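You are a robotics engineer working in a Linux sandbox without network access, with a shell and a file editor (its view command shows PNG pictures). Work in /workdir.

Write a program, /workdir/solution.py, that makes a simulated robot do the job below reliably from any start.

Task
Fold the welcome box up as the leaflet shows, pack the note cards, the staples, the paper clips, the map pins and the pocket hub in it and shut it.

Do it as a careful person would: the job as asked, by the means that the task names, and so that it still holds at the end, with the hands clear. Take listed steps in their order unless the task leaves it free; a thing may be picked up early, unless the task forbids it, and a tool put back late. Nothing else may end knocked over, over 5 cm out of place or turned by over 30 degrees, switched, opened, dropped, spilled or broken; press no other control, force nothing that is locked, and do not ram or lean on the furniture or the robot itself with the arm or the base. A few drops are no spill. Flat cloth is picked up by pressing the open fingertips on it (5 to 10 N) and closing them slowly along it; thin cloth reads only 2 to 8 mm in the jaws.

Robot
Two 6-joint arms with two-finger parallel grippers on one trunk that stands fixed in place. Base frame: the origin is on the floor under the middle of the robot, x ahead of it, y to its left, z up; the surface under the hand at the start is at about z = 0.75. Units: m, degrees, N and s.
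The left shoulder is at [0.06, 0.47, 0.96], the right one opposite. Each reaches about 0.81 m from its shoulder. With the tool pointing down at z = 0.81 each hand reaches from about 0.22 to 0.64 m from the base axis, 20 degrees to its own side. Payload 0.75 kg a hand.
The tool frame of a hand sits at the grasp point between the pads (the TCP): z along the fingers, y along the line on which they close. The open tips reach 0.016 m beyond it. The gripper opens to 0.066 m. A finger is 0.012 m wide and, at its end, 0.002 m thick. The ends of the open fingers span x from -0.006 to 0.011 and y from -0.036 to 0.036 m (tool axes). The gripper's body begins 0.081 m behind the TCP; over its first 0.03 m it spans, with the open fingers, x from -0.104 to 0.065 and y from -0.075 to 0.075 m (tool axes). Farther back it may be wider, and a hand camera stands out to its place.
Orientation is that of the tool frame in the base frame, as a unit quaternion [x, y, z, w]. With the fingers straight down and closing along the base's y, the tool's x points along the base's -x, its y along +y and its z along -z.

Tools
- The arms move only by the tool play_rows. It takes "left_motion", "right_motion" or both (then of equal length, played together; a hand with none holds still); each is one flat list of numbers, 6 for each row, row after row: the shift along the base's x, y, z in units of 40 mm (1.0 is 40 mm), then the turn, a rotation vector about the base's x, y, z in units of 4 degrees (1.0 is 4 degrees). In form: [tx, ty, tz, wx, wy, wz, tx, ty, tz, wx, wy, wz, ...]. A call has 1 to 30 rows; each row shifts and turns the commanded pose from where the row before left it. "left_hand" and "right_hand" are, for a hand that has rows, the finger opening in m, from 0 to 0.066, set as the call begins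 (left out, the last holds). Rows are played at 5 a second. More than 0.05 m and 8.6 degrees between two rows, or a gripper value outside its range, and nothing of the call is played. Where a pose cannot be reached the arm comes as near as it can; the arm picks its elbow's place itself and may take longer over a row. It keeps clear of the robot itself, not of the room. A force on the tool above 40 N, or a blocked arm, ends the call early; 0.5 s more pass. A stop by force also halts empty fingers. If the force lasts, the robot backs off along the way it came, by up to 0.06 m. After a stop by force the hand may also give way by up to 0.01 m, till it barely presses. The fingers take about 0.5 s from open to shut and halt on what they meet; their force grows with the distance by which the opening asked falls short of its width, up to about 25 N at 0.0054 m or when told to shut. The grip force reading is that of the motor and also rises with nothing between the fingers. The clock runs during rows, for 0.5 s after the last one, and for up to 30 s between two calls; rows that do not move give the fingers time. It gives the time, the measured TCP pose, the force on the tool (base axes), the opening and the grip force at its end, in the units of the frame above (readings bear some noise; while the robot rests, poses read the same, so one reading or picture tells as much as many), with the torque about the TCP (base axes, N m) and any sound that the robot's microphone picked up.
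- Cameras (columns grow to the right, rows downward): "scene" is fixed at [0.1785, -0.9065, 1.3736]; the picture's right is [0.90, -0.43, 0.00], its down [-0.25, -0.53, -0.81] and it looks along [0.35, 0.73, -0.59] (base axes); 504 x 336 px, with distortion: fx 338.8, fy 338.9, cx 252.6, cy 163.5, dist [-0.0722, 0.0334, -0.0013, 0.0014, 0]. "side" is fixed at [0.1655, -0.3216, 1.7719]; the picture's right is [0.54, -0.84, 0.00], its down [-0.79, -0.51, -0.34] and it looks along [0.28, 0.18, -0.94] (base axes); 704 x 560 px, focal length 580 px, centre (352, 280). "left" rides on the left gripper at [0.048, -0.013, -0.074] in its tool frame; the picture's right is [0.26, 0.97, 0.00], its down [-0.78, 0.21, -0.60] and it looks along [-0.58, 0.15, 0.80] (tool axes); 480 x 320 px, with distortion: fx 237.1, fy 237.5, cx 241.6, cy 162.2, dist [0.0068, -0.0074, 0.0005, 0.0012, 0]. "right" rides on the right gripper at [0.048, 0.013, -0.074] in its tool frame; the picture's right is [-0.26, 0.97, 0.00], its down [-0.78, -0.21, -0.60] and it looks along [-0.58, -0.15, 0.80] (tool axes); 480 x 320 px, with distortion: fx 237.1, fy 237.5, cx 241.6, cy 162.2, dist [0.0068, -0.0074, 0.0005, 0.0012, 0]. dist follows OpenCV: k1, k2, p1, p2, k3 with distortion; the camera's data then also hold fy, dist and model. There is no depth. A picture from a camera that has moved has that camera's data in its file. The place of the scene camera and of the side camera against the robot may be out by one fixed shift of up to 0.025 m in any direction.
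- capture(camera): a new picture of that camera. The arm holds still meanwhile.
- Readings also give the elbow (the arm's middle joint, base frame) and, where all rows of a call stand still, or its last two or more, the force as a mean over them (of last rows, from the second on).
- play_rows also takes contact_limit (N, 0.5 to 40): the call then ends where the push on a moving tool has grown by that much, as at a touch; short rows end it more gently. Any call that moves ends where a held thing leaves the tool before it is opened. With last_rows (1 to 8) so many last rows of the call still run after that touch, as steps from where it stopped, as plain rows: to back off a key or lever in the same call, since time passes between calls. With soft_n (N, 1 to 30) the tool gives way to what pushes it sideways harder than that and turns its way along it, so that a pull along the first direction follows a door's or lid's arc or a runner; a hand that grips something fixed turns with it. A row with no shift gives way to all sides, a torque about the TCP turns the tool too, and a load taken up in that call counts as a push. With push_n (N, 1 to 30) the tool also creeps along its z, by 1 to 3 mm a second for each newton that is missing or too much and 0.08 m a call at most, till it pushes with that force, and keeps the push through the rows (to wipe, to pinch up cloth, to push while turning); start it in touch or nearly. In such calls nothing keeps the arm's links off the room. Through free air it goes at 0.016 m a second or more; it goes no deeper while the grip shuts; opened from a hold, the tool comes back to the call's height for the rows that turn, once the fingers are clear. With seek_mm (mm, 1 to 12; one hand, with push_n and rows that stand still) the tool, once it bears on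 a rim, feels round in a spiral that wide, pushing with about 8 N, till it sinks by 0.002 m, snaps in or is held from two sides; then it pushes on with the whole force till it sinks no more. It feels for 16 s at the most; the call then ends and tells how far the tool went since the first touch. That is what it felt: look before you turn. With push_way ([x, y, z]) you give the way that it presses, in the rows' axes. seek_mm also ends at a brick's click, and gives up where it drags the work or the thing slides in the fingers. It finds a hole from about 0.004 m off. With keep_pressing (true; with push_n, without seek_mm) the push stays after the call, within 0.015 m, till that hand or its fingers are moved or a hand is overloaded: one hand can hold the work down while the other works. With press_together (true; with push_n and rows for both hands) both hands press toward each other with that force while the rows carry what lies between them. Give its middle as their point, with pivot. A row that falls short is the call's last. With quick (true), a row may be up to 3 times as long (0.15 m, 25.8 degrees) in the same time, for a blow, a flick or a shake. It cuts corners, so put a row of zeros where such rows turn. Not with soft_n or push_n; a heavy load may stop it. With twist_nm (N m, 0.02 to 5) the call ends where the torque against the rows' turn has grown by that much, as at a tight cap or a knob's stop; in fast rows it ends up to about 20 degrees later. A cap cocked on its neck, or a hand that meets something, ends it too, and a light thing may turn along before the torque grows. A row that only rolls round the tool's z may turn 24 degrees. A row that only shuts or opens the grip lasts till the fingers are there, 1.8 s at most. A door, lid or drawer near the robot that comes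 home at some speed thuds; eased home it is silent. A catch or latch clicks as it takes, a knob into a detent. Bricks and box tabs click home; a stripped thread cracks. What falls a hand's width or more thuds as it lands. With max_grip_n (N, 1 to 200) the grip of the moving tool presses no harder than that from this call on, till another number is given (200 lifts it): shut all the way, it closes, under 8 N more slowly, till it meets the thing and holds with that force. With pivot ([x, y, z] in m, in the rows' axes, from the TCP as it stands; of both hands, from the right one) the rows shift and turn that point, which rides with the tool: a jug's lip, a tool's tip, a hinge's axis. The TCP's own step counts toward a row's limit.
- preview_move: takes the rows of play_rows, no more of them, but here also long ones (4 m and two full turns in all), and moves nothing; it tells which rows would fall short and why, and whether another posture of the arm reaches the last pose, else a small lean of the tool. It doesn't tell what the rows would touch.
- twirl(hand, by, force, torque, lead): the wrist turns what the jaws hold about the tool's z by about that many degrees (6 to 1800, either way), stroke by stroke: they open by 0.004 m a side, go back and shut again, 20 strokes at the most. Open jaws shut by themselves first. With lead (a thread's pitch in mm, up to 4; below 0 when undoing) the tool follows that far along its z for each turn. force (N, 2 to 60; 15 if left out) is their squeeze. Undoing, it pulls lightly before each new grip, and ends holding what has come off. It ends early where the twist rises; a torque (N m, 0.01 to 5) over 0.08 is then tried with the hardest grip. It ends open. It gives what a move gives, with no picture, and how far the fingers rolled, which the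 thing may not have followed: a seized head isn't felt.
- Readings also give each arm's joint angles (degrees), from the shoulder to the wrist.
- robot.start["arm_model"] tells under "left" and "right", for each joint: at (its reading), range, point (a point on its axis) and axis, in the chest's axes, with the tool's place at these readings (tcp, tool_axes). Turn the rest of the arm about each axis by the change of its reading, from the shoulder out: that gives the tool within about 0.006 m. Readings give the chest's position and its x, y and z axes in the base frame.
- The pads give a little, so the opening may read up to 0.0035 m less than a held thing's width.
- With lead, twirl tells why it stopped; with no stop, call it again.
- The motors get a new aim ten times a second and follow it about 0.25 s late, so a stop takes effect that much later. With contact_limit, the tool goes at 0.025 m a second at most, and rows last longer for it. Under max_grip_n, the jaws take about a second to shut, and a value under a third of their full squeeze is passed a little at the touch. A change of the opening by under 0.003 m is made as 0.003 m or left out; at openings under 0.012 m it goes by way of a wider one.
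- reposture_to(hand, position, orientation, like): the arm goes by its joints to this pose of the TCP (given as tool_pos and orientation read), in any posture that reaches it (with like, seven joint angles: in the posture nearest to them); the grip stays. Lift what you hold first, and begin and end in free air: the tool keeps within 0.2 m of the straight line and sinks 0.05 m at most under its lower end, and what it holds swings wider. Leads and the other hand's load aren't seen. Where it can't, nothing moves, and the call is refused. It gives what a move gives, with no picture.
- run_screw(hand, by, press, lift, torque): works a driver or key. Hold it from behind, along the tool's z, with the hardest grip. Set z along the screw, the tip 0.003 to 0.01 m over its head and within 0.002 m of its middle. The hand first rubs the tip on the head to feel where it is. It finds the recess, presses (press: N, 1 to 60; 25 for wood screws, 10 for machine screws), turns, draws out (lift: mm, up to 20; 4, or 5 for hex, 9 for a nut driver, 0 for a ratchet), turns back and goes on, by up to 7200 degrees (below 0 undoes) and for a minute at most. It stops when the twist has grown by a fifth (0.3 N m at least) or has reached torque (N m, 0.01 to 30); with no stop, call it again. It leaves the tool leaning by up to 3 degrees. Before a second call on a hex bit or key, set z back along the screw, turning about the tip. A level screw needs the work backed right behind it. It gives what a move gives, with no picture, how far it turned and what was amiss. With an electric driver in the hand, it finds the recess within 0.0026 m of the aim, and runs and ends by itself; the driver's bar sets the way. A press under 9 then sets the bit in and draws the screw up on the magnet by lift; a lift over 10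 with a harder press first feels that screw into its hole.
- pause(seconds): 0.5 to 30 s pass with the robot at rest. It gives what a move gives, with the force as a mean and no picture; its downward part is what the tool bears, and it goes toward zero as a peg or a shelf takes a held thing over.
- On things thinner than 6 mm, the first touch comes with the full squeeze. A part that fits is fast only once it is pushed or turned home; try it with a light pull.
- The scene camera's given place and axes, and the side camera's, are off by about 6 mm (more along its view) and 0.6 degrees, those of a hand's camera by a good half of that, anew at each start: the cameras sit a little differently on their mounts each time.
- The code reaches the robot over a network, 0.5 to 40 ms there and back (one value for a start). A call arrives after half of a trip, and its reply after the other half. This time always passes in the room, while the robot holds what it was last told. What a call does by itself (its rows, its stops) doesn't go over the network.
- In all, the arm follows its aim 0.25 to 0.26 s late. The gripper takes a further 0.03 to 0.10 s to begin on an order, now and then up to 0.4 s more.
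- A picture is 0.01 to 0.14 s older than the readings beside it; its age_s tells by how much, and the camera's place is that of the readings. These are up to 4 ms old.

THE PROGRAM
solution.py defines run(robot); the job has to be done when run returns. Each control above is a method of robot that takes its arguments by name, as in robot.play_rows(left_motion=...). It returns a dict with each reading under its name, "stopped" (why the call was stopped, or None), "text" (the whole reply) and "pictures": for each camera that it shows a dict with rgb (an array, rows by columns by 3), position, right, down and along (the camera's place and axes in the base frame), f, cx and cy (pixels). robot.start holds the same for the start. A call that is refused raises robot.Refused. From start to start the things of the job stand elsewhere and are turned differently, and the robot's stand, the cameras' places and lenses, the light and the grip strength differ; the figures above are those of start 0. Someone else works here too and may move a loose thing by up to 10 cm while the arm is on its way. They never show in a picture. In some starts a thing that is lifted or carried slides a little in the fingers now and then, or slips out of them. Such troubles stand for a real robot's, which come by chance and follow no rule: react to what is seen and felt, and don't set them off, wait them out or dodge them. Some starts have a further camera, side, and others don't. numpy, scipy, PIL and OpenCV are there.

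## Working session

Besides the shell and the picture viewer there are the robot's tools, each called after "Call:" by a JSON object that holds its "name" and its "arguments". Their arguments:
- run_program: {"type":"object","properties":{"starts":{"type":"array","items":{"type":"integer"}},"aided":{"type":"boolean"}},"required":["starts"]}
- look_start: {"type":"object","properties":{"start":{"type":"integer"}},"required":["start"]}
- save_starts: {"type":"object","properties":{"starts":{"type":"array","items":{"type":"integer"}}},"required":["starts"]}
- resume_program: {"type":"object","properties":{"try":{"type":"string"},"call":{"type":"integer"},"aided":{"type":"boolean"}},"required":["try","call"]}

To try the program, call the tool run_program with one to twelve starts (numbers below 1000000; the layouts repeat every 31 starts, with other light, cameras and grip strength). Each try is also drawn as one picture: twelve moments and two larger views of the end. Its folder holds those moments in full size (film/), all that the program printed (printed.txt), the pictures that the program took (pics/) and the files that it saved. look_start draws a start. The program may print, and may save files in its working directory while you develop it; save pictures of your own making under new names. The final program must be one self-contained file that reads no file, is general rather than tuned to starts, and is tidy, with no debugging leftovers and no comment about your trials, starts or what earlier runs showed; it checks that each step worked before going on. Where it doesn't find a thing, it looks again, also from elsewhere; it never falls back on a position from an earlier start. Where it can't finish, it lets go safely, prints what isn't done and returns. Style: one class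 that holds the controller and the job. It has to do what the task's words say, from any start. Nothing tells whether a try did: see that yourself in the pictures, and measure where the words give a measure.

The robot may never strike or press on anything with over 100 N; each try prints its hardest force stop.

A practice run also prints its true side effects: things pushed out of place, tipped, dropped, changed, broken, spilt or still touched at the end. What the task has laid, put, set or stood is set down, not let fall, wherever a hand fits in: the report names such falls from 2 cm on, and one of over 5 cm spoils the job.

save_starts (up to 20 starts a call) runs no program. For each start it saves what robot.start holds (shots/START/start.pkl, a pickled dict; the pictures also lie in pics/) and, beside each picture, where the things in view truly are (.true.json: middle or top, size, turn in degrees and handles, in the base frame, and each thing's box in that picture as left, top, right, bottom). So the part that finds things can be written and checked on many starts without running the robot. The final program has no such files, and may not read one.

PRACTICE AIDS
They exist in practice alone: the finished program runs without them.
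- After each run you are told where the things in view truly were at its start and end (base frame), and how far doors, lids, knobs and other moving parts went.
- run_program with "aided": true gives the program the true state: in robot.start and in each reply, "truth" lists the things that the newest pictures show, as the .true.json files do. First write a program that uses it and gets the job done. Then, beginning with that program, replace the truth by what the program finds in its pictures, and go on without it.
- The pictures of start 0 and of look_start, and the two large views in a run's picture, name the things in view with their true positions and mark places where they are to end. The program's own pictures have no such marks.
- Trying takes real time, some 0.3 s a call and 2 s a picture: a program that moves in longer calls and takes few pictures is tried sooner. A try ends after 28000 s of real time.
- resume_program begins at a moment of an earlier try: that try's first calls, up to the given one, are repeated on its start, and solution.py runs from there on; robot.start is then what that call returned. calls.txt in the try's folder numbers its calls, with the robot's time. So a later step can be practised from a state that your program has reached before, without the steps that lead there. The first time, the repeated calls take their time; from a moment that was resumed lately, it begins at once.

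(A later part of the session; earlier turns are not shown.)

```bash
cd /workdir; cat p/1geom.py
```

```text
"""Folds a roll-end mailer box, packs five goods into it and shuts it."""
import re
from functools import lru_cache
from types import SimpleNamespace as Rec

import cv2
import numpy as np
from scipy.ndimage import gaussian_filter1d
from scipy.optimize import least_squares
from scipy.spatial.distance import cdist
from scipy.spatial.transform import Rotation

rad, deg, norm = np.radians, np.degrees, np.linalg.norm
TABLE = 0.75
TRAY = np.array([0.085, 0.15, 0.008])                     # half width, half length, height
OTHER = {"left": "right", "right": "left"}

# The arms: shoulders, joint signs, limits and axes, link masses (link, kg, centre).
SHOULDER = {"left": np.array([0.06, 0.47, 0.96]), "right": np.array([0.06, -0.47, 0.96])}
JOINT_SIGN = {"left": np.array([-1.0, 1, 1, -1, 1, -1]), "right": np.ones(6)}
JOINT_LOW = rad([-175, -104, 2, -175, -105, -175])
JOINT_HIGH = rad([175, 70, 178, 175, 126, 175])
JOINT_AXIS = (2, 1, 1, 2, 1, 2)
MASSES = ((1, 0.79, (0.02, 0, 0.22)), (2, 0.32, (0, 0, 0.105)), (3, 0.41, (0, 0, 0.05)),
          (4, 0.12, (0, 0, 0.047)), (5, 0.6, (-0.012, 0, -0.11)))
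GIVE = np.array([1.0, 0.27, 0.27, 2.0, 1.1, 5])           # degrees per N m of a push
SAG = np.array([0, 0.17, 0.22, 1.0, 0.6, 5])              # degrees per N m of these masses
STICK = np.array([0.25, 0.1, 0.22, 0.1, 0.13, 0.25])      # degrees lost to friction
STICK_LOAD = np.array([0, 0.095, 0.07, 0, 0, 0])          # more of them per N m
TIP, WIDE = 0.016, 0.066                                  # fingertip beyond the TCP; full opening

# The blank, lying flat: origin under the middle of its floor, y toward the lid.
BOARD = 0.0028


def both_sides(half):
    return half + [(-x, y) for x, y in half[::-1]]


def blank_panels():
    """Each panel's parent, a point of its crease, its way out from there, and its outline."""
    panels = {
        "floor": (None, (0, 0), (1, 0), both_sides([(0.1015, -0.0816), (0.1015, 0.0816)])),
        "front wall": ("floor", (0, -0.0816), (0, -1), both_sides([(0.1023, -0.1295), (0.1023, -0.0816)])),
        "wall top": ("front wall", (0, -0.1295), (0, -1), both_sides([(0.099, -0.1364), (0.099, -0.1295)])),
        "inner wall": ("wall top", (0, -0.1364), (0, -1), both_sides([(0.0954, -0.1835), (0.099, -0.1364)])),
        "back wall": ("floor", (0, 0.0816), (0, 1), both_sides([(0.101, 0.0816), (0.101, 0.1291)])),
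        "lid": ("back wall", (0, 0.1291), (0, 1), both_sides([(0.0968, 0.1291), (0.0968, 0.2823)])),
        "lid flap": ("lid", (0, 0.2823), (0, 1), both_sides([(0.0922, 0.2823), (0.08, 0.321)])),
    }
    paired = {
        "side": ("floor", (0.1015, 0), (1, 0),
                 [(0.1015, -0.0782), (0.149, -0.0782), (0.149, 0.0782), (0.1015, 0.0782)]),
        "front ear": ("side", (0.126, -0.0782), (0, -1),
                      [(0.1045, -0.1395), (0.1374, -0.1395), (0.1475, -0.1187), (0.1475, -0.0782),
                       (0.1045, -0.0782)]),
        "back ear": ("side", (0.126, 0.0782), (0, 1),
                     [(0.1045, 0.0782), (0.1475, 0.0782), (0.1475, 0.113), (0.137, 0.132), (0.1045, 0.132)]),
        "lid wing": ("lid", (0.0968, 0.219), (1, 0),
                     [(0.0968, 0.135), (0.1087, 0.139), (0.121, 0.1494), (0.131, 0.1643), (0.137, 0.1785),
                      (0.137, 0.259), (0.0968, 0.2745)]),
    }
    for side, s in (("right ", 1), ("left ", -1)):
        for name, (parent, at, out, outline) in paired.items():
            panels[side + name] = (side + parent if parent == "side" else parent, (s * at[0], at[1]),
                                   (s * out[0], out[1]), [(s * x, y) for x, y in outline[::s]])
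    return {name: Rec(parent=parent, outline=np.array(outline),
                      extent=((*np.min(outline, 0), 0), (*np.max(outline, 0), BOARD)),
                      crease=pose([*at, BOARD / 2], rot_z(np.arctan2(out[1], out[0]))))
            for name, (parent, at, out, outline) in panels.items()}


def rot_x(a):
    c, s = np.cos(a), np.sin(a)
    return np.array([[1, 0, 0], [0, c, -s], [0, s, c]])


def rot_y(a):
    c, s = np.cos(a), np.sin(a)
    return np.array([[c, 0, s], [0, 1, 0], [-s, 0, c]])


def rot_z(a):
    c, s = np.cos(a), np.sin(a)
    return np.array([[c, -s, 0], [s, c, 0], [0, 0, 1]])


def rot_vector(R):
    return cv2.Rodrigues(np.array(R, float))[0].ravel()


def rot_matrix(v):
    return cv2.Rodrigues(np.array(v, float))[0]


def pose(p=(0, 0, 0), R=np.eye(3)):
    T = np.eye(4)
    T[:3, :3], T[:3, 3] = R, p
    return T


def inverse(T):
    return pose(-T[:3, :3].T @ T[:3, 3], T[:3, :3].T)


def apply(T, points):
    return np.asarray(points, float) @ T[:3, :3].T + T[:3, 3]


def unit(v):
    return np.asarray(v, float) / norm(v)


def wrap(a):
    return (a + np.pi) % (2 * np.pi) - np.pi


def heading(T):
    return np.arctan2(T[1, 0], T[0, 0])


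def axes(z, y):
    """The orientation with this z axis and its y axis nearest to the given one."""
    z = unit(z)
    y = unit(np.asarray(y, float) - z * np.dot(y, z))
    return np.c_[np.cross(y, z), y, z]


def blend(A, B, s):
    turn = rot_matrix(rot_vector(B[:3, :3] @ A[:3, :3].T) * s)
    return pose(A[:3, 3] + (B[:3, 3] - A[:3, 3]) * s, turn @ A[:3, :3])


def in_rows(start, path, speed, spin):
    """The poses, five a second, that follow a path at these speeds (m/s, degrees/s)."""
    rows = []
    for goal in path:
        seconds = max(norm(goal[:3, 3] - start[:3, 3]) / speed,
                      deg(norm(rot_vector(goal[:3, :3] @ start[:3, :3].T))) / spin)
        n = max(1, int(np.ceil(5 * seconds)))
        rows += [blend(start, goal, (i + 1) / n) for i in range(n)]
        start = goal
    return rows


def as_rows(poses):
    return [float(v) for A, B in zip(poses, poses[1:])
            for v in (*(B[:3, 3] - A[:3, 3]) / 0.04, *deg(rot_vector(B[:3, :3] @ A[:3, :3].T)) / 4)]


def tip_at(frame, point, R, tool_point=(0, 0, TIP)):
    """The tool pose that puts a point of the tool on a point of the frame, turned by R in that frame."""
    return frame @ pose(np.asarray(point, float) - R @ np.asarray(tool_point, float), R)


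def link_frames(hand, q):
    frames = [pose(SHOULDER[hand], rot_z(q[0]))]
    for p, R in (((0, 0, 0), rot_y(q[1])), ((0.05955, 0, 0.3), rot_y(q[2])), ((0, 0, 0.2), rot_z(q[3])),
                 ((0, 0, 0.1), rot_y(q[4])), ((0, 0, 0.1998), rot_z(q[5]))):
        frames.append(frames[-1] @ pose(p, R))
    return frames


def forward(hand, q):
    return link_frames(hand, q)[-1]


def joints_for(hand, T, near=None):
    """The joint angles of a tool pose, or None where it is too far."""
    wrist = T[:3, 3] - 0.1998 * T[:3, 2] - SHOULDER[hand]
    upper, fore, crook = np.hypot(0.05955, 0.3), 0.3, np.arctan2(0.05955, 0.3)
    c = (wrist @ wrist - upper ** 2 - fore ** 2) / (2 * upper * fore)
    if abs(c) > 0.985:
        return None
    bend = np.arccos(c)
    q1 = np.arctan2(wrist[1], wrist[0])
    q2 = np.arctan2(norm(wrist[:2]), wrist[2]) - np.arctan2(fore * np.sin(bend), upper + fore * c) - crook
    M = (rot_z(q1) @ rot_y(q2 + bend + crook)).T @ T[:3, :3]
    q = np.array([q1, q2, bend + crook, np.arctan2(M[1, 2], M[0, 2]), np.arccos(np.clip(M[2, 2], -1, 1)),
                  np.arctan2(M[2, 1], -M[2, 0])])
    if near is None:
        return q if abs(q[3]) < rad(110) else wrap(q + [0, 0, 0, np.pi, -2 * q[4], np.pi])
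    both = (q, q + [0, 0, 0, np.pi, -2 * q[4], np.pi])
    return min((near + wrap(x - near) for x in both), key=lambda x: np.abs(x - near).sum())


def joint_room(q):
    return -99 if q is None else deg(min((q - JOINT_LOW).min(), (JOINT_HIGH - q).min()))


def joint_path(hand, poses, q=None):
    """Joint angles along poses, with more rows where the wrist swings; None where the arm can't follow."""
    path = []
    for T in poses:
        goals = [T]
        while goals:
            new = joints_for(hand, goals[-1], q)
            if joint_room(new) < 4 or abs(new[4]) < rad(7) or len(goals) > 4:
                return None
            if q is not None and np.abs(new - q).max() > rad(10):
                goals.append(blend(forward(hand, q), goals[-1], 0.5))
            else:
                q = new
                path.append(q)
                goals.pop()
    return path


def joint_torques(frames, link, point, force):
    """What a force at a point of a link asks of each joint."""
    return np.array([np.cross(point - T[:3, 3], force) @ T[:3, k] if j <= link else 0.0
                     for j, (T, k) in enumerate(zip(frames, JOINT_AXIS))])


def panel_frames(place, angles):
    """For each panel, what takes its points from the flat blank to the room."""
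    frames = {}
    for name, panel in PANELS.items():
        frames[name] = place if panel.parent is None else (
            frames[panel.parent] @ panel.crease @ pose(R=rot_y(-rad(angles[name]))) @ inverse(panel.crease))
    return frames


@lru_cache(None)
def hand_points(opening):
    """Points on the fingers, and points on the rest of the hand, in the tool frame."""
    fingers = [(sx * (0.0055 + 0.33 * min(d, 0.068)), sy * (opening / 2 + y), TIP - d)
               for d in (0, 0.012, 0.024, 0.036, 0.05, 0.07, 0.09) for sx in (-1, 0, 1) for sy in (-1, 1)
               for y in (0.1 * d, min(0.0017 + 0.45 * d, 0.017 + 0.14 * d))]
    body = [(x, y, z) for x in (-0.024, 0.028) for y in np.linspace(-0.072, 0.072, 7) for z in (-0.075, -0.11)]
    body += [(x, y, z) for y in (-0.025, 0.025) for x, z in (
        (0.065, -0.078), (0.06, -0.105), (-0.07, -0.1), (-0.095, -0.09), (-0.115, -0.085), (-0.125, -0.12),
        (-0.095, -0.15), (-0.06, -0.17), (0.035, -0.14), (0.035, -0.17), (0.03, -0.21), (-0.03, -0.21))]
    return np.array(fingers), np.array(body)


def arm_points(hand, q, opening):
    """Points on the fingers, and points on the rest of the hand and the forearm, in the room."""
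    frames = link_frames(hand, q)
    fingers, body = (apply(frames[5], points) for points in hand_points(round(opening, 3)))
    forearm = [(x, y, z) for z in (0, 0.06, 0.12, 0.18, 0.24, 0.29) for x, y in ((0.03, 0), (-0.02, 0.04), (-0.02, -0.04))]
    return fingers, np.vstack([body, apply(frames[2], forearm)])


def outside(points, low, high):
    """How far points lie outside a box with these corners; below zero inside it."""
    over = np.maximum(np.asarray(low) - points, points - np.asarray(high))
    return norm(np.maximum(over, 0), axis=-1) + np.minimum(over.max(-1), 0)


def jaw_gap(length, pin, angle, tilt):
    """The opening that holds a panel at an angle, one fingertip resting this far inside its crease."""
    a, t = rad(angle), rad(tilt)
    if angle - tilt > 84:                                 # the other one's tip is on the panel's face
        return (BOARD / 2 * (1 + np.cos(a)) + pin * np.sin(a)) / np.sin(a - t)
    return (pin * np.cos(t) + length * np.cos(a - t) + BOARD / 2 * (np.sin(a - t) - np.sin(t))
            - 0.1 * (length * np.sin(a - t) - pin * np.sin(t)))


class Trouble(Exception):
    """A step can't be done or didn't work."""


PANELS = blank_panels()
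DOWN = axes((0, 0, -1), (0, 1, 0))
```

```bash
cd /workdir; cat p/2arm.py
```

```text
class BoxPacker:
    """Drives both arms, keeps a model of the box and the goods up to date, and does the job."""

    def __init__(self, robot):
        self.robot = robot
        self.reading = robot.start
        self.arm = {hand: Rec(offset=np.zeros(6), slack=np.zeros(6), lag=np.zeros(6), force=np.zeros(3), opening=WIDE,
                              command=None, q=None) for hand in SHOULDER}
        self.place = None
        self.angle = {name: 0.0 for name in PANELS}
        self.keep = 0.59
        self.tray = None
        self.far_limit = ([0], [0.6])

    # ------------------------------------------------------------------ the arms

    def call(self, control, **arguments):
        reply = getattr(self.robot, control)(**arguments)
        if "left_tool_pos" in reply:
            self.reading = reply
        return reply

    def read_pose(self, hand):
        return pose(self.reading[hand + "_tool_pos"],
                    Rotation.from_quat(self.reading[hand + "_orientation"]).as_matrix())

    def read_joints(self, hand):
        return rad(np.array(self.reading[hand + "_joint angles"])[[0, 1, 3, 4, 5, 6]]) * JOINT_SIGN[hand]

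    def tool(self, hand):
        """Where the tool is, with the joints' zero errors taken out."""
        q = self.read_joints(hand)
        return forward(hand, q + self.arm[hand].offset) @ inverse(forward(hand, q)) @ self.read_pose(hand)

    def aim(self, hand):
        return forward(hand, self.arm[hand].q)

    def opening(self, hand):
        return self.reading[hand + "_opening"]

    def reposture(self, hand, q):
        """Goes by the joints; this also makes the commanded pose known, from which rows count."""
        arm = self.arm[hand]
        T = forward(hand, q - arm.offset)
        reply = self.call("reposture_to", hand=hand, position=T[:3, 3].tolist(),
                          orientation=Rotation.from_matrix(T[:3, :3]).as_quat().tolist(),
                          like=np.insert(deg((q - arm.offset) * JOINT_SIGN[hand]), 2, 0).tolist())
        if reply["stopped"]:
            self.settle()
            raise Trouble(f"the {hand} arm stopped: {reply['stopped']}")
        arm.command, arm.q, arm.force = T, q, np.zeros(3)

    def settle(self):
        """After a stop the commands are where the arms have got to."""
        for hand, arm in self.arm.items():
            arm.command, arm.q, arm.force = self.read_pose(hand), self.read_joints(hand) + arm.offset, np.zeros(3)

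    def sync(self, hand):
        q = self.read_joints(hand) + self.arm[hand].offset
        self.reposture(hand, q - rad([0, 1.5, 0, 0, 0, 0]))

    def play(self, hand, path, opening=None, force=None, **options):
        """Plays joint angles as rows, allowing for sag and friction; force is what the fingertips are to exert."""
        arm = self.arm[hand]
        before = arm.force
        if force is not None:
            arm.force = np.array(force, float)
        if not arm.force.any():
            arm.lag = np.zeros(6)
        if opening is not None:
            options[hand + "_hand"] = arm.opening = float(np.clip(opening, 0, WIDE))
        commands = [arm.command]
        for i, q in enumerate(path):
            frames = link_frames(hand, q)
            weight = sum(joint_torques(frames, link, apply(frames[link], centre), (0, 0, -9.81 * mass))
                         for link, mass, centre in MASSES)
            push = joint_torques(frames, 5, apply(frames[5], (0, 0, TIP)),
                                 before + (arm.force - before) * min(1, (i + 1) / min(3, len(path))))
            step = (q - arm.q) / rad(0.15)
            arm.slack = np.clip(step, -0.5, 0.5) if arm.force[2] < -4 else np.clip(arm.slack + step, -1, 1)
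            lead = (STICK + STICK_LOAD * abs(weight - 1.4 * push)) * arm.slack + GIVE * push - SAG * weight
            for goal in in_rows(arm.command, [forward(hand, q - arm.offset + arm.lag + rad(lead))], 0.24, 42):
                commands.append(goal)
                arm.q, arm.command = q, goal
        while len(commands) > 1:
            reply = self.call("play_rows", **{hand + "_motion": as_rows(commands[:31])}, **options)
            options.pop(hand + "_hand", None)
            done = 30
            if "left the tool" in str(reply["stopped"]):  # a panel gave way: both arms take up their loads again
                done = int(re.search(r"row (\d+)", reply["stopped"])[1])
                back = {hand: commands[done], OTHER[hand]: self.arm[OTHER[hand]].command}
                reply = self.call("play_rows", **{h + "_motion": as_rows([blend(self.read_pose(h), T, s / 3) for s in range(4)])
                                                  for h, T in back.items()})
            if reply["stopped"] or any("out of reach" in key for key in reply):
                self.settle()
                raise Trouble(f"the {hand} arm stopped: {reply['stopped'] or 'a row fell short'}")
            commands = commands[done:]

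    def move(self, hand, *poses, speed=0.1, spin=30, **options):
        """Goes straight through the poses."""
        path = joint_path(hand, in_rows(self.aim(hand), poses, speed, spin), self.arm[hand].q)
        if path is None:
            raise Trouble(f"the {hand} arm can't follow its path")
        self.play(hand, path, **options)

    def stay(self, hand, rows=1, **options):
        self.play(hand, [self.arm[hand].q] * rows, **options)

    def wait(self, seconds):
        self.call("pause", seconds=seconds)

    def room(self, hand, path, opening, others=None, free=False):
        """The least clearance along a path; with free, the fingers are to stay off the box and the table too."""
        parts = [arm_points(hand, q, opening) for q in path[::max(1, len(path) // 10)] + path[-1:]]
        fingers, body = (np.vstack(part) for part in zip(*parts))
        whole = np.vstack([fingers, body])
        loose = whole if free else body
        gaps = [np.maximum(whole[:, 0] - 0.198, whole[:, 2] - 0.865).min(),       # the robot's stand
                (self.far_room(whole) + 0.7 * (whole[:, 2] - TABLE)).min(),
                loose[:, 2].min() - TABLE - 0.004]
        if self.tray is not None:
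            gaps.append(outside(apply(inverse(self.tray), whole), -TRAY - (0, 0, 1), TRAY + (0, 0, 0.018)).min() - 0.004)
        if self.place is not None:
            for name, frame in panel_frames(self.place, self.angle).items():
                gaps.append(outside(apply(inverse(frame), loose), *PANELS[name].extent).min() - 0.007)
        if others is None:
            others = self.arm_cloud(OTHER[hand])
        if len(others):
            gaps.append(cdist(whole, others).min() - 0.03)
        return min(gaps)

    def arm_cloud(self, hand, q=None):
        return np.vstack(arm_points(hand, self.arm[hand].q if q is None else q, self.arm[hand].opening))[::2]

    def far_room(self, points):
        """How far points are from the part of the table that isn't known to be free."""
        return np.interp(points[:, 1], *self.far_limit) - points[:, 0]

    def route(self, hand, goal, height, opening):
        """Joint angles up to a height, over, and down to the goal; None where something is in the way."""
        def raised(T):
            return pose((0, 0, max(0, height - T[2, 3]))) @ T

        start = self.aim(hand)
        up = joint_path(hand, in_rows(start, [raised(start)], 0.15, 30), self.arm[hand].q) or [self.arm[hand].q]
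        down = joint_path(hand, [goal] + in_rows(goal, [goal, raised(goal)], 0.12, 30)) or joint_path(hand, [goal])
        if down is None:
            return None
        change = down[-1] - up[-1]
        n = 1 + int(max(deg(np.abs(change[[0, 3, 4, 5]]).sum() + abs(change[1] + change[2])) / 7.5,
                        deg(np.abs(change[:3]).max()) / 3.5))
        over = [up[-1] + change * i / n for i in range(n + 1)]
        if up[-1][4] * down[-1][4] > 0:
            lifted = [joints_for(hand, raised(forward(hand, q)), q) for q in over]
            if all(joint_room(q) > 2 and q[4] * np.sign(up[-1][4]) > rad(7) for q in lifted):
                over = lifted
        least = min(0, self.room(hand, up[-1:], opening, free=True), self.room(hand, down[-1:], opening, free=True))
        return (up, over, down[::-1]) if self.room(hand, over, opening, free=True) >= least - 1e-4 else None

    def travel(self, hand, goal, height=0.84, **options):
        opening = options.get("opening", self.arm[hand].opening)
        for more in (0, 0.04, 0.08, 0.14):
            route = self.route(hand, goal, height + more, opening)
            if route:
                break
        else:
            raise Trouble(f"the {hand} arm finds no way")
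        up, over, down = route
        if up[-1][4] * down[0][4] > 0:
            self.play(hand, up + over[1:-1] + down, **options)
        else:                                             # rows can't pass through the straight wrist
            self.play(hand, up, **options)
            self.reposture(hand, down[0])
            self.play(hand, down)

    def press(self, hand, newtons):
        """Bears down with the fingertips, which are in touch; the aim counts from where they really rest."""
        arm = self.arm[hand]
        self.stay(hand, 2, force=(0, 0, -0.5 * newtons))
        arm.lag = joints_for(hand, self.read_pose(hand), arm.q) + arm.offset - arm.q
        self.stay(hand, 2, force=(0, 0, -newtons))

    def catch_up(self, hand):
        """Makes up for most of what a loaded arm trails its aim, unless it pushes hard already."""
        arm = self.arm[hand]
        if norm(self.reading[hand + "_ft_force"]) < 20:
            arm.lag = arm.lag + 0.6 * np.clip(arm.q - arm.offset - self.read_joints(hand), -rad(2), rad(2))
```

```bash
cd /workdir; cat p/4job.py; cat p/dev.py; cat p/x.py; cat mk; cat show.py
```

```text
    # ------------------------------------------------------------------ folding

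    def crease(self, name, along=0.0):
        """The frame on a panel's crease, fixed to its parent: x outward, z toward the box's inside."""
        return panel_frames(self.place, self.angle)[PANELS[name].parent] @ PANELS[name].crease @ pose((0, along, 0))

    def best(self, hand, options, poses_of, opening):
        """The option whose poses the arm follows with the most room."""
        rated = []
        for option in options:
            poses = poses_of(option)
            path = joint_path(hand, in_rows(poses[0], poses, 0.2, 40))
            if path is not None:
                room = min(joint_room(q) for q in path)
                swing = deg(np.abs(np.diff(path, axis=0)).sum())
                rated.append((min(room, 25) - 0.05 * swing - 0.02 * deg(np.abs(path[0] - self.arm[hand].q).sum()), option))
        if not rated:
            raise Trouble(f"the {hand} hand can't get there")
        return max(rated, key=lambda pair: pair[0])[1]

    def stance(self, way, pin, opening, tilt, z=0.0):
        """One fingertip on the card beside a crease, the other out over the panel, tilted toward the first."""
        z += BOARD / 2 + 0.0015 * np.sin(rad(tilt))
        R, tip = axes((0, 0, -1), (way.side, 0, 0)), (0, -way.side * opening / 2, TIP)
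        T = tip_at(way.frame, (pin, 0, z), rot_y(-rad(tilt)) @ R, tip)
        for _ in range(3 if way.planar and tilt > 0 else 0):
            out = way.frame[:3, :3].T @ (T[:3, 3] - SHOULDER[way.hand])
            lean = np.arctan(out[1] / out[0] * np.sin(rad(tilt)))
            T = tip_at(way.frame, (pin, 0, z + 0.0055 * abs(np.sin(lean))),
                       rot_y(-rad(tilt)) @ rot_x(lean) @ R, tip)
        return T

    def pinch_way(self, name, tilt, hand="right"):
        ways = [Rec(hand=hand, frame=self.crease(name, along), side=side, planar=planar, tilt=tilt, along=along, pin=0.035, slides=52)
                for along in (0,) for side in (1, -1) for planar in (False, True)]
        out = ways[0].frame[:3, :3].T @ (ways[0].frame[:3, 3] - SHOULDER[hand])
        ways = [w for w in ways if not w.planar or abs(out[1]) < 0.65 * out[0]]
        return self.best(hand, ways, lambda w: [self.stance(w, -0.015, WIDE, 0, 0.08), self.stance(w, -0.015, WIDE, -3)]
                         + [self.stance(w, 0, 0.045, t) for t in np.linspace(0, tilt, 16)], WIDE)

    def fingertip(self, way, which):
        """Where the pinning (-1) or the lifting (1) fingertip is against the crease."""
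        return apply(inverse(way.frame) @ self.tool(way.hand), (0, which * way.side * self.opening(way.hand) / 2, TIP))

    def stroke(self, way, name, length, goal):
        """One finger pins the card inside the crease; the other takes the panel by its edge and rolls it over."""
        hand, angle = way.hand, max(0, self.angle[name])
        way.frame, slides = self.crease(name, way.along), angle > way.slides
        reach = length * np.cos(rad(angle))
        pin = min(way.pin if slides else 0.019, WIDE - reach - 0.002)
        span = min(WIDE, pin + max(0, reach) + 0.007)
        lean = -deg((BOARD + 0.0007) / span) if angle < 5 else 0

        def stance(opening, tilt, z=0.0):
            return self.stance(way, -pin, opening, tilt, z)

        self.travel(hand, stance(span, lean, 0.012 + length * np.sin(rad(angle))), 0.8, opening=span, max_grip_n=200)
        self.move(hand, stance(span, lean, 0.004), speed=0.06)
        self.move(hand, stance(span, lean), speed=0.02)
        self.press(hand, 22)
        asked = 1
        least = jaw_gap(length, pin, goal, way.tilt) - 0.0025
        if not slides:
            asked = max(least, jaw_gap(length, pin, angle, 0) - 0.02)
            self.move(hand, stance(jaw_gap(length, pin, angle, 0), lean), speed=0.007, opening=asked, max_grip_n=10)
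        self.note(hand, f"closed pin {pin:.3f}")
        for tilts in np.array_split(np.linspace(0, way.tilt, 21), 4):
            span, grip = self.opening(hand), {}
            if slides:
                asked = max(least, jaw_gap(length, pin, np.interp(tilts[-1], (0, way.tilt), (angle + 12, goal)), tilts[-1]) - 0.0025)
                grip = dict(opening=asked, max_grip_n=18)
            spans = np.linspace(span, asked + 0.002 if slides else span - 0.002, len(tilts))
            self.move(hand, *map(stance, spans, tilts), force=(0, 0, -21) - way.frame[:3, 0] * tilts[-1] / 20, **grip)
            self.note(hand, f"tilt {tilts[-1]:.0f} asked {asked:.3f}")
        self.wait(7)
        span = min(WIDE, self.opening(hand) + 0.008)
        self.move(hand, *[stance(span, way.tilt)] * 2, opening=span, max_grip_n=200, force=(0, 0, -12))
        self.move(hand, *[stance(WIDE, t) for t in np.linspace(way.tilt, 0, 9)[1:]], opening=WIDE, spin=40)
        self.move(hand, stance(WIDE, 0), stance(WIDE, 0, 0.05), force=(0, 0, 0))

    def drag(self, point, shift):
        """Slides the box by pressing on it at this point of its floor."""
        hand = "right"
        start = apply(self.place, (*point, BOARD))
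        way = start - SHOULDER[hand]
        down = tip_at(pose(), start, rot_z(np.arctan2(way[1], way[0])) @ DOWN)
        shift = np.r_[shift, 0]
        self.travel(hand, pose((0, 0, 0.015)) @ down, opening=0.02)
        self.move(hand, down, speed=0.04)
        self.stay(hand, 2, force=(0, 0, -9))
        self.move(hand, pose(shift) @ down, speed=0.05, force=(0, 0, -9) + 4.5 * unit(shift))
        self.stay(hand, 2, force=(0, 0, -9))
        self.move(hand, pose(shift + (0, 0, 0.07)) @ down, force=(0, 0, 0))

    def leaning(self, hand, point, tilt, roll=0):
        """The fingertips on a point, the tool leaning back toward its shoulder."""
        out = point - SHOULDER[hand]
        return tip_at(pose(), point, rot_z(np.arctan2(out[1], out[0])) @ rot_y(-rad(tilt)) @ DOWN @ rot_z(rad(roll)))

    def hold_down(self, hand, point, tilt=35, newtons=14):
        down = self.leaning(hand, apply(self.place, (*point, BOARD + 0.0055 * np.sin(rad(tilt)))), tilt)
        self.travel(hand, pose((0, 0, 0.02)) @ down, 0.84, opening=0.02, max_grip_n=200)
        self.move(hand, down, speed=0.04)
        self.press(hand, newtons)

    def let_go(self, hand, height=0.08):
        self.move(hand, pose((0, 0, height)) @ self.aim(hand), force=(0, 0, 0))

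    def turn_ear(self, name, goal, hand="right", lean=0):
        frame, angle = self.crease(name), self.angle[name]
        up = np.sign(frame[2, 1])

        def held(side, a, z=0.0):
            return tip_at(frame @ pose(R=rot_y(-rad(a))), (0.038, up * (0.002 + z), 0), axes((np.tan(rad(lean)), -up, 0), (0, 0, side)))

        side = self.best(hand, (1, -1), lambda s: [held(s, a) for a in np.linspace(angle, goal, 8)], 0)
        self.travel(hand, held(side, angle, 0.035), 0.83, opening=0.022, max_grip_n=200)
        self.move(hand, held(side, angle), speed=0.06)
        self.stay(hand, opening=0, max_grip_n=200)
        self.move(hand, *[held(side, a, 0.002) for a in np.linspace(angle, goal, 22)], spin=41)
        self.wait(8)
        self.note(hand, "turned")
        self.move(hand, *[held(side, a, 0.002) for a in np.linspace(goal, self.keep * goal, 9)[1:]], spin=41)
        self.stay(hand, opening=0.018)
        self.move(hand, held(side, self.keep * goal, 0.04))

    def shift_box(self, name, point, goal, hand="right"):
        """Takes a standing wall near its top and slides the box to a new place."""
        frame = self.crease(name, point) @ pose(R=rot_y(-rad(self.angle[name])))

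        def held(side, s, z=0.0):
            T = tip_at(frame, (0.022 + z, 0, 0), axes((-1, 0, 0), (0, 0, side)))
            return blend(self.place, goal, s) @ inverse(self.place) @ T

        side = self.best(hand, (1, -1), lambda o: [held(o, s) for s in np.linspace(0, 1, 5)], 0)
        self.travel(hand, held(side, 0, 0.04), 0.84, opening=0.026, max_grip_n=200)
        self.move(hand, held(side, 0), speed=0.06)
        self.stay(hand, opening=0)
        self.move(hand, *[held(side, s) for s in np.linspace(0, 1, 6)[1:]], speed=0.06, spin=15)
        self.stay(hand, opening=0.02)
        self.move(hand, held(side, 1, 0.045))
        self.place = goal

    def lock_front(self, hand="left"):
        """One finger pushes the front wall upright; the other folds the inner wall down against it."""
        def stance(way, x, z, tilt, opening):
            R = rot_y(rad(tilt)) @ axes((0, 0, -1), (way.side, 0, 0)) @ rot_y(rad(way.lean * np.clip(1.35 - tilt / 35, 0, 1)))
            return tip_at(self.crease("front wall", way.along), (x, 0, z), R, (0, way.side * opening / 2, TIP))

        wall = rad(self.angle["front wall"])
        start = (0.05 * np.cos(wall) + 0.004, 0.05 * np.sin(wall) - 0.012, 55, WIDE)
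        steps = [((0.016, 0.034, 55, WIDE), (3, 1)), ((0.007, 0.034, 55, WIDE), (5, 1)), ((0.006, 0.03, 44, 0.06), (6, 2)), ((0.005, 0.028, 33, 0.053), (6, 5)),
                 ((0.003, 0.026, 24, 0.05), (3, 8)), ((0.003, 0.023, 12, 0.042), (2, 8)), ((0.003, 0.018, 0, 0.03), (5, 5)),
                 ((0.002, 0.012, -4, 0.022), (5, 2))]
        ways = [Rec(side=side, lean=lean, along=along) for side in (1, -1) for lean in (0, 20, -20, 35, -35) for along in (0.025,)]
        way = self.best(hand, ways, lambda w: [stance(w, *start)] + [stance(w, *step) for step, _ in steps], WIDE)
        self.travel(hand, stance(way, *start) @ pose((0, 0, -0.04)), 0.88, opening=WIDE, max_grip_n=200)
        self.move(hand, stance(way, *start), speed=0.05)
        out = self.crease("front wall")[:3, :3]
        for step, (inward, down) in steps:
            goal = stance(way, *step)
            self.move(hand, goal, speed=0.03, spin=14, force=out @ (-inward, 0, -down),
                      **(dict(opening=step[3]) if step[2] > 20 else dict(opening=0, max_grip_n=12) if step[2] > 5 else {}))
            self.catch_up(hand)
            self.cap('right'); self.note(hand, f"lock {step} R{self.reading['right_ft_force']}")
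        self.mark(self.n)
        for k, t in enumerate((0, 4, 8, 12)):
            self.move(hand, stance(way, 0.002, 0.012, t, 0.02 - 0.003 * k), spin=6, force=out @ (-5, 0, 0), **(dict(opening=0, max_grip_n=200) if k == 0 else {}))
            self.cap('right'); self.note(hand, f"shear {t}")
        self.mark(self.n)
        self.move(hand, stance(way, 0.002, 0.012, -4, 0.01), spin=10, force=out @ (-5, 0, -5))
        self.cap('right'); self.note(hand, "squeezed")
        self.mark(self.n)
        self.stay(hand, 2, opening=0.04, force=(0, 0, 0))
        self.note(hand, "open")
        self.move(hand, self.aim(hand) @ pose((0, 0, -0.07)))


import pickle, copy, time, traceback
np.set_printoptions(precision=4,suppress=True,linewidth=200)
KNOWN=('taken','stopped','text','t','truth','pictures','chest position','chest axes','arm_model')
CAL={29:dict(right=[0.63,0.11,-0.25,-1.46,0.15,-1.07],left=[0.29,-0.29,0.37,-0.76,-0.44,-1.85]),20:dict(right=[0.44,-0.03,-0.02,-1.37,0.13,-1.0],left=[1.95,-1.1,0.94,-3.43,3.29,-2.6])}
def short(k): return ''.join(w[0] for w in k.split())
class Dev(BoxPacker):
    def __init__(s,robot,state=None):
        super().__init__(robot); s.log=[]; s.truth={}; s.n=0; s.out=[]; s.states={}; s.verbose=True
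        if state: s.__dict__.update(pickle.load(open(f'/workdir/runs/{state[0]}/states.pkl','rb'))[state[1]])
        for a in s.arm.values(): a.__dict__.setdefault('lag',np.zeros(6))
        s.take(robot.start)
    def p(s,*a): s.out.append(' '.join(str(x) for x in a))
    def mark(s,name):
        s.states[name]=copy.deepcopy({k:v for k,v in s.__dict__.items() if k not in('robot','reading','log','out','states')})
        if isinstance(name,str): s.p('MARK',name,s.n,'t',s.reading['t'])
    def call(s,control,**a):
        s.n+=1; return s.take(super().call(control,**a))
    def take(s,r):
        s.fresh=set()
        for t in r.get('truth') or []:
            k=t['name'].replace('welcome box ',''); s.truth[k]=t; s.fresh.add(k)
        if r.get('stopped'): s.p(s.n,'STOP',r['stopped'])
        for k in r:
            if k not in KNOWN and not k.startswith(('left_','right_')) and 'allow a turn' not in k and k!='stops so far': s.p(s.n,'NOTE',k,':',r[k])
        return r
    def cap(s,c,tag=''):
        p=s.call('capture',camera=c)['pictures'][c]
        s.log.append(dict(cam=c,tag=tag,pic=p,r={k:v for k,v in s.reading.items() if k not in('pictures','truth','text')},truth=dict(s.truth),fresh=s.fresh))
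    def shown(s,k,t):
        last=s.__dict__.setdefault('last',{}); new=abs(last.get(k,0)-t['now'])>1.2
        if new: last[k]=t['now']
        return new
    def tr(s):
        b=s.truth['welcome box']
        return ' '.join(map(str,['box',*b['centre'][:2],round(b['yaw']),f"tilt{b['tilt']}" if b['tilt'] else '',*[short(k)+'='+str(round(t['now'])) for k,t in s.truth.items() if 'now' in t and k in s.fresh and s.shown(k,t)]]))
    def note(s,h,tag=''):
        if not s.verbose: return
        B=s.place[:3,:3]
        s.p(f'{s.n:3d}',tag,'e',*(B.T@(s.tool(h)[:3,3]-s.aim(h)[:3,3])*1000).round().astype(int),'F',*(B.T@s.reading[h+'_ft_force']).round().astype(int),'op',round(s.opening(h)*1000,1),round(s.reading[h+'_grasp_force']),s.tr())
    def cheat(s,cams=('right',),tag=''):
        for c in cams: s.cap(c,tag)
        for k in PANELS:
            if k in s.truth: s.angle[k]=s.truth[k]['now']
        b=s.truth['welcome box']; s.place=pose([*b['centre'][:2],TABLE],rot_z(rad(b['yaw']))); s.p(s.n,'LOOK',tag,s.tr()); s.mark(s.n)
    def watch(s,h,pc,tgt):
        l=unit(np.array(tgt)-pc); y=unit(np.cross([0,0,1],l)); R=axes(l,y)@rot_y(rad(24))
        s.travel(h,pose(np.array(pc)-R@[0.048,0,-0.074],R),0.95,opening=WIDE)
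    def begin(s,n):
        for h in SHOULDER: s.arm[h].offset=rad(CAL[n][h]); s.sync(h)
        s.cheat(('side',))
def run(robot):
    t0=time.time(); d=Dev(robot,STATE)
    try: job(d)
    except Exception: d.p(traceback.format_exc()[-700:])
    d.p('real',round(time.time()-t0),'calls',d.n)
    pickle.dump(d.log,open('log.pkl','wb')); pickle.dump(d.states,open('states.pkl','wb')); open('out.txt','w').write('\n'.join(d.out)+'\n')
STATE=('053_start29',301)
def job(d):
    way=d.pinch_way('front wall',4); way.slides=40; way.pin=.012
    d.move('right',pose((0,0,.04))@d.aim('right'))
    d.stroke(way,'front wall',.050,85); d.cheat(('left',))
    d.shift_box('right side',0.02,pose((0.40,-0.175,TABLE),rot_z(rad(160)))); d.cheat(('left',))
    d.hold_down('right',(-0.025,0.045),42,14); d.cheat(('left','right'))
    d.lock_front(); d.cheat(('left','right'))
#!/bin/sh
cd /workdir; cat p/[0-9]*.py p/dev.py p/x.py > solution.py; python3 -m py_compile solution.py
import sys,glob,pickle,cv2,numpy as np
runs=sorted(glob.glob('runs/*')); a=sys.argv[1:]
run=[r for r in runs if a[0] in r][-1] if a and a[0]!='-' else runs[-1]
print(run); print(open(run+'/out.txt').read())
L=pickle.load(open(run+'/log.pkl','rb'))
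if len(a)>1: L=[e for e in L if e['cam'] in a[1]]
ims=[]; cv2.imwrite('v/a.png',np.zeros((8,8,3),np.uint8))
if not L: sys.exit()
for i,e in enumerate(L):
    im=e['pic']['rgb']
    if e['cam']=='left': im=im[::-1,::-1].copy()
    im=cv2.resize(im,(480,320),interpolation=cv2.INTER_AREA); im=np.clip(im*(230/np.percentile(im,98)),0,255).astype(np.uint8)
    cv2.putText(im,f"{i} {e['cam']} {e['tag']}",(4,16),0,0.55,(255,0,0),2); ims.append(im)
n=3 if len(ims)<=9 else 4
while len(ims)%n: ims.append(ims[0]*0)
im=np.vstack([np.hstack(ims[i:i+n]) for i in range(0,len(ims),n)])
cv2.imwrite('v/a.png',cv2.resize(im,None,fx=1320/im.shape[1],fy=1320/im.shape[1],interpolation=cv2.INTER_AREA)[...,::-1])
```

```bash
cd /workdir; python3 show.py 057; ls runs | tail -30
```

```text
runs/057_start29
316  e 1 -3 3 F -2 -2 21 op 19.7 0 box 0.407 -0.173 160 
317  e 1 -3 3 F -1 -1 16 op 19.7 0 box 0.407 -0.173 160 
322 lock (0.016, 0.029, 48, 0.066) R[-0.3, -0.6, 17.0] e 1 3 5 F 8 -7 2 op 66.0 0 box 0.407 -0.173 160  rfe=86 fw=72
324 lock (0.007, 0.03, 45, 0.062) R[-0.5, -1.4, 17.4] e 1 6 7 F 7 -10 2 op 62.6 1 box 0.407 -0.173 160  rfe=107 fw=91 wt=73 lfe=98
326 lock (0.005, 0.028, 33, 0.053) R[-0.8, -0.7, 17.9] e 1 4 4 F -7 -2 2 op 53.7 1 box 0.407 -0.174 161  iw=2
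328 lock (0.003, 0.026, 24, 0.05) R[1.2, 0.6, 16.5] e 4 0 -8 F -3 0 8 op 50.0 0 box 0.407 -0.174 161  rfe=96 rs=92 fw=87 wt=96 iw=15 ls=91
330 lock (0.003, 0.023, 12, 0.042) R[-1.8, 0.1, 17.2] e 5 -2 -9 F 1 -3 5 op 35.4 2 box 0.407 -0.174 161  rfe=91 wt=92 iw=50 ls=90
332 lock (0.003, 0.021, 0, 0.033) R[-0.8, -1.7, 16.5] e 5 -2 -8 F 10 -13 5 op 24.5 10 box 0.407 -0.174 161  fw=89 wt=98 iw=60
334 lock (0.002, 0.017, 0, 0.022) R[-0.5, -3.1, 20.1] e 3 3 -4 F 1 -5 0 op 24.5 10 box 0.408 -0.176 160 
336 lock (0.002, 0.015, -3, 0.008) R[-3.0, -4.4, 22.8] e 2 11 1 F 3 -6 -3 op 24.8 11 box 0.409 -0.176 160 tilt1
338 squeezed e 2 10 5 F 4 -8 -1 op 22.8 27 box 0.409 -0.176 160 tilt2 wt=94 iw=66 bw=2
340 open e 7 14 5 F 4 -2 1 op 40.1 1 box 0.408 -0.176 160  wt=97 iw=47 bw=0
343 LOOK  box 0.408 -0.176 160  rfe=86 rs=88 fw=50 wt=80 iw=34 ls=87
real 43 calls 343

029_start29
030_start29
031_start29
032_start29
033_start29
034_start29
035_start29
036_start29
037_start29
038_start29
039_start29
040_start29
041_start29
042_start29
043_start29
044_start29
045_start29
046_start29
047_start29
048_start29
049_start29
050_start29
051_start29
052_start29
053_start29
054_start29
055_start29
056_start29
057_start29
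058_start29
```

View /workdir/v/a.png

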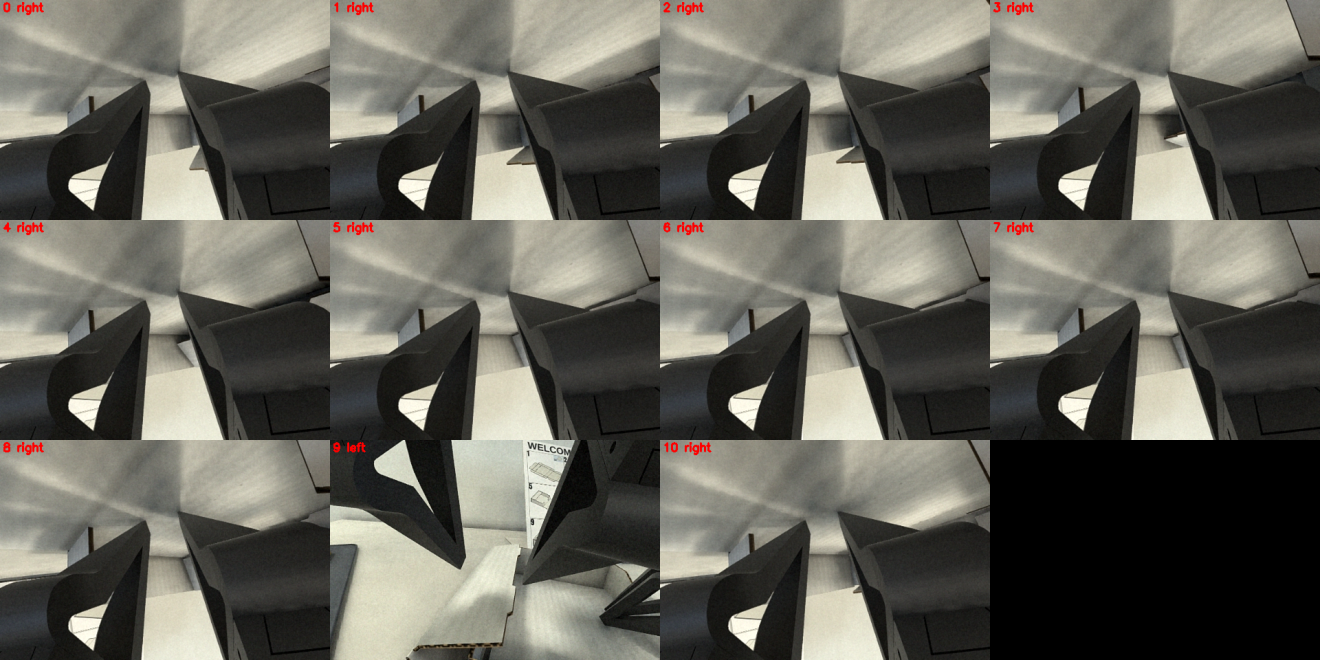

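```bash
cd /workdir; cat runs/053_start29/out.txt | cut -c1-150; echo; cat runs/058_start29/out.txt | head -12| cut -c1-150; echo; cat runs/044_start29/out.txt | cut -c1-150; cat runs/041_start29/out.txt | cut -c1-150
```

```text
231 closed pin 0.010 e 2 0 0 F -2 -5 21 op 63.6 9 box 0.379 -0.268 174 
232 tilt 14 asked 0.044 e 3 2 0 F -5 -8 17 op 62.6 9 box 0.38 -0.27 174  wt=11 iw=10
233 tilt 28 asked 0.044 e 3 3 0 F -3 -7 21 op 60.9 8 box 0.38 -0.271 175  wt=23 iw=15
234 tilt 41 asked 0.044 e 3 2 -1 F -1 -6 26 op 57.1 8 box 0.38 -0.271 175  wt=37
235 tilt 55 asked 0.044 e 3 1 -1 F -2 -9 26 op 54.7 8 box 0.38 -0.272 175  wt=51
240 LOOK  box 0.377 -0.274 174  wt=26 iw=-1
246 closed pin 0.016 e 0 1 0 F -3 -5 23 op 63.2 9 box 0.377 -0.274 174 
247 tilt 14 asked 0.042 e 0 2 0 F -5 -8 19 op 59.8 8 box 0.377 -0.274 174  wt=40 iw=6
248 tilt 28 asked 0.042 e 0 3 -1 F -5 -6 19 op 53.4 6 box 0.377 -0.274 174  wt=57 iw=11
249 tilt 41 asked 0.042 e 0 6 -4 F -2 -6 24 op 39.8 0 box 0.377 -0.274 174  wt=85
250 tilt 55 asked 0.042 e 0 1 0 F -4 -8 28 op 38.8 0 box 0.377 -0.275 174  wt=97
255 LOOK  box 0.374 -0.276 173  wt=56 iw=1
260 closed pin 0.020 e -1 2 0 F -1 -3 24 op 56.8 0 box 0.374 -0.276 173 
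261 tilt 14 asked 0.027 e -1 3 0 F -3 -5 20 op 27.2 0 box 0.374 -0.276 173  wt=89 iw=5
262 tilt 28 asked 0.020 e -1 2 0 F -3 -3 23 op 20.1 2 box 0.374 -0.276 173  wt=115 iw=4
263 tilt 41 asked 0.013 e -1 2 -1 F 0 -6 26 op 12.9 0 box 0.374 -0.276 173  rfe=85 wt=138
264 STOP stopped in row 5 (right hand): the held thing left the tool; the commanded pose is now the measured one
264 NOTE stopped in row 5 (right hand) : the held thing left the tool; the commanded pose is now the measured one
265 tilt 55 asked 0.008 e 0 0 0 F -2 -12 27 op 9.2 8 box 0.374 -0.277 173  rfe=89 wt=146
270 LOOK  box 0.371 -0.282 172  rfe=79 wt=84 iw=1
276 closed pin 0.014 e -3 -2 1 F -1 -6 7 op 54.1 2 box 0.37 -0.285 172 
277 tilt 14 asked 0.047 e 0 1 -1 F -3 -5 11 op 48.3 4 box 0.369 -0.296 174  fw=15 wt=90
278 tilt 28 asked 0.047 e 0 0 0 F -1 -4 14 op 47.6 3 box 0.369 -0.297 175  fw=28
279 tilt 41 asked 0.047 e 0 0 1 F 2 -4 22 op 47.3 2 box 0.369 -0.297 175  fw=41 wt=93
280 STOP stopped in row 5 (right hand): the held thing left the tool; the commanded pose is now the measured one
280 NOTE stopped in row 5 (right hand) : the held thing left the tool; the commanded pose is now the measured one
281 tilt 55 asked 0.047 e 0 0 0 F 0 -4 23 op 46.6 32 box 0.369 -0.297 175  rfe=92 fw=53 wt=105 iw=-1
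286 LOOK  box 0.368 -0.3 174  rfe=79 rs=84 fw=26 wt=84 iw=2
292 closed pin 0.019 e -1 1 0 F -3 -3 9 op 57.8 4 box 0.368 -0.301 174 
293 tilt 14 asked 0.050 e 0 1 -1 F -2 -5 10 op 49.6 0 box 0.368 -0.306 175  rfe=80 rs=82 fw=46
294 tilt 28 asked 0.050 e 1 -1 0 F -1 -5 11 op 49.3 0 box 0.368 -0.307 176  rfe=83 rs=81 fw=59
295 tilt 41 asked 0.050 e 1 -1 1 F 2 -3 20 op 48.6 0 box 0.368 -0.307 176  rfe=87 fw=71 wt=82
296 tilt 55 asked 0.050 e 1 0 1 F 2 -2 24 op 47.6 0 box 0.368 -0.307 176  rfe=100 fw=82 wt=79
301 LOOK  box 0.366 -0.31 174  rfe=79 fw=46
real 182 calls 301

307 closed pin 0.012 e -2 2 0 F 0 -2 11 op 53.7 0 box 0.366 -0.31 174 
308 STOP stopped in row 6 (right hand): the held thing left the tool; the commanded pose is now the measured one
308 NOTE stopped in row 6 (right hand) : the held thing left the tool; the commanded pose is now the measured one
309 tilt 1 asked 0.028 e -1 -2 1 F -3 -5 7 op 28.6 0 box 0.366 -0.311 175  rfe=83 fw=62 wt=74 iw=0
310 tilt 2 asked 0.024 e -1 -3 0 F -4 -5 8 op 24.1 1 box 0.366 -0.312 175  fw=66 wt=66 iw=-2
311 STOP stopped in row 4 (right hand): the held thing left the tool; the commanded pose is now the measured one
311 NOTE stopped in row 4 (right hand) : the held thing left the tool; the commanded pose is now the measured one
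313 tilt 3 asked 0.019 e 0 -3 0 F -2 -5 9 op 17.3 2 box 0.365 -0.315 175  rfe=85 fw=70 wt=55
314 tilt 4 asked 0.014 e 0 -4 1 F -3 -5 8 op 16.0 11 box 0.365 -0.318 175  wt=54 iw=-3
319 LOOK  box 0.365 -0.327 175  rfe=79 fw=44 wt=67 iw=-1
326 LOOK  box 0.408 -0.168 160  fw=41
334 LOOK  box 0.41 -0.166 160 

353 LOOK  box 0.412 -0.175 159 
[(np.float64(-0.022), 1, 0, -20), (np.float64(-0.009), 1, 0, 0), (np.float64(-0.009), 1, 15, -20), (np.float64(0.001), 1, 15, 0), (np.float64(0.024), 
360 top 8 e 0 -1 0 F -3 -2 10 op 1.0 0 box 0.411 -0.173 160  rs=88 wt=59 ls=88 lfe=90
362 top 15 e 0 -1 0 F -2 -3 11 op 1.0 0 box 0.411 -0.173 160  iw=120
364 top 22 e 0 -1 0 F 1 0 17 op 1.0 0 box 0.411 -0.173 160 
366 top 28 e 0 -1 0 F -1 -1 22 op 1.0 0 box 0.411 -0.173 160 
368 grip 14 e -2 -1 7 F 2 -4 2 op 8.5 15 box 0.411 -0.173 160 
370 grip 9 e -2 -1 7 F 3 -2 2 op 8.5 10 box 0.411 -0.173 160  wt=61 iw=119
372 grip e -2 -1 7 F 4 -3 2 op 8.2 33 box 0.411 -0.173 160 
373  e -2 -1 8 F 4 -3 3 op 8.2 32 box 0.411 -0.173 160 
375  e -5 1 12 F 5 -4 2 op 30.3 1 box 0.415 -0.169 159  fw=88 wt=43 iw=107
378 LOOK  box 0.385 -0.155 163 tilt11 fw=86 wt=40 iw=100
real 67 calls 378
namespace(side=1, lean=-35, along=0.025)
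0.0031287316553060053 0.0039109145691325065
332 lock (0.012, 0.036, 45, 0.066) e -5 -5 4 F 9 -5 1 op 66.0 0 box 0.407 -0.173 160  rfe=85 fw=69
0.005224342426132723 0.002619513463533396
334 lock (0.002, 0.038, 35, 0.066) e -7 -7 6 F -5 1 -1 op 66.0 0 box 0.407 -0.173 160  rfe=87 fw=80
0.003990707843392638 -0.001542043228425105
336 lock (0.002, 0.036, 18, 0.048) e -6 -5 4 F -1 1 1 op 47.6 0 box 0.407 -0.173 160  fw=83 iw=91
-0.0005739124333834942 -0.0057057753459701654
338 lock (0.002, 0.036, 0, 0.042) e 1 -1 -2 F 4 -6 2 op 41.8 1 box 0.407 -0.173 160  rfe=89 rs=84 fw=88 wt=20 iw=107
0.0011597710693043164 0.0021671043783597632
340 lock (0.002, 0.028, 0, 0.038) e 1 0 2 F -1 1 1 op 40.5 12 box 0.407 -0.173 160  wt=16 iw=110
-0.002274719407470904 -0.004293113095969026
342 lock (0.002, 0.022, 0, 0.03) e 2 0 -3 F -3 2 0 op 30.6 4 box 0.407 -0.173 160  rs=86 fw=90 wt=22 iw=124
-0.003954712007483962 -0.002099990750016323
344 lock (0.002, 0.017, 0, 0.02) e 2 3 -4 F -9 10 -1 op 25.8 15 box 0.407 -0.173 160  wt=28 iw=126
-0.006443489082716702 -0.003110971344040925
346 lock (0.002, 0.015, -2, 0.008) e 5 3 -7 F -6 8 0 op 18.4 16 box 0.406 -0.17 160  wt=40 ls=87
349 squeezed e 5 -1 -8 F -4 4 0 op 8.5 33 box 0.406 -0.17 160  rs=88 wt=58 iw=121
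352 open e 2 0 -2 F 4 -3 0 op 30.3 1 box 0.407 -0.171 160  wt=45 iw=118
355 LOOK  box 0.407 -0.171 160  rfe=86 fw=52 wt=31 iw=84
real 53 calls 355
```

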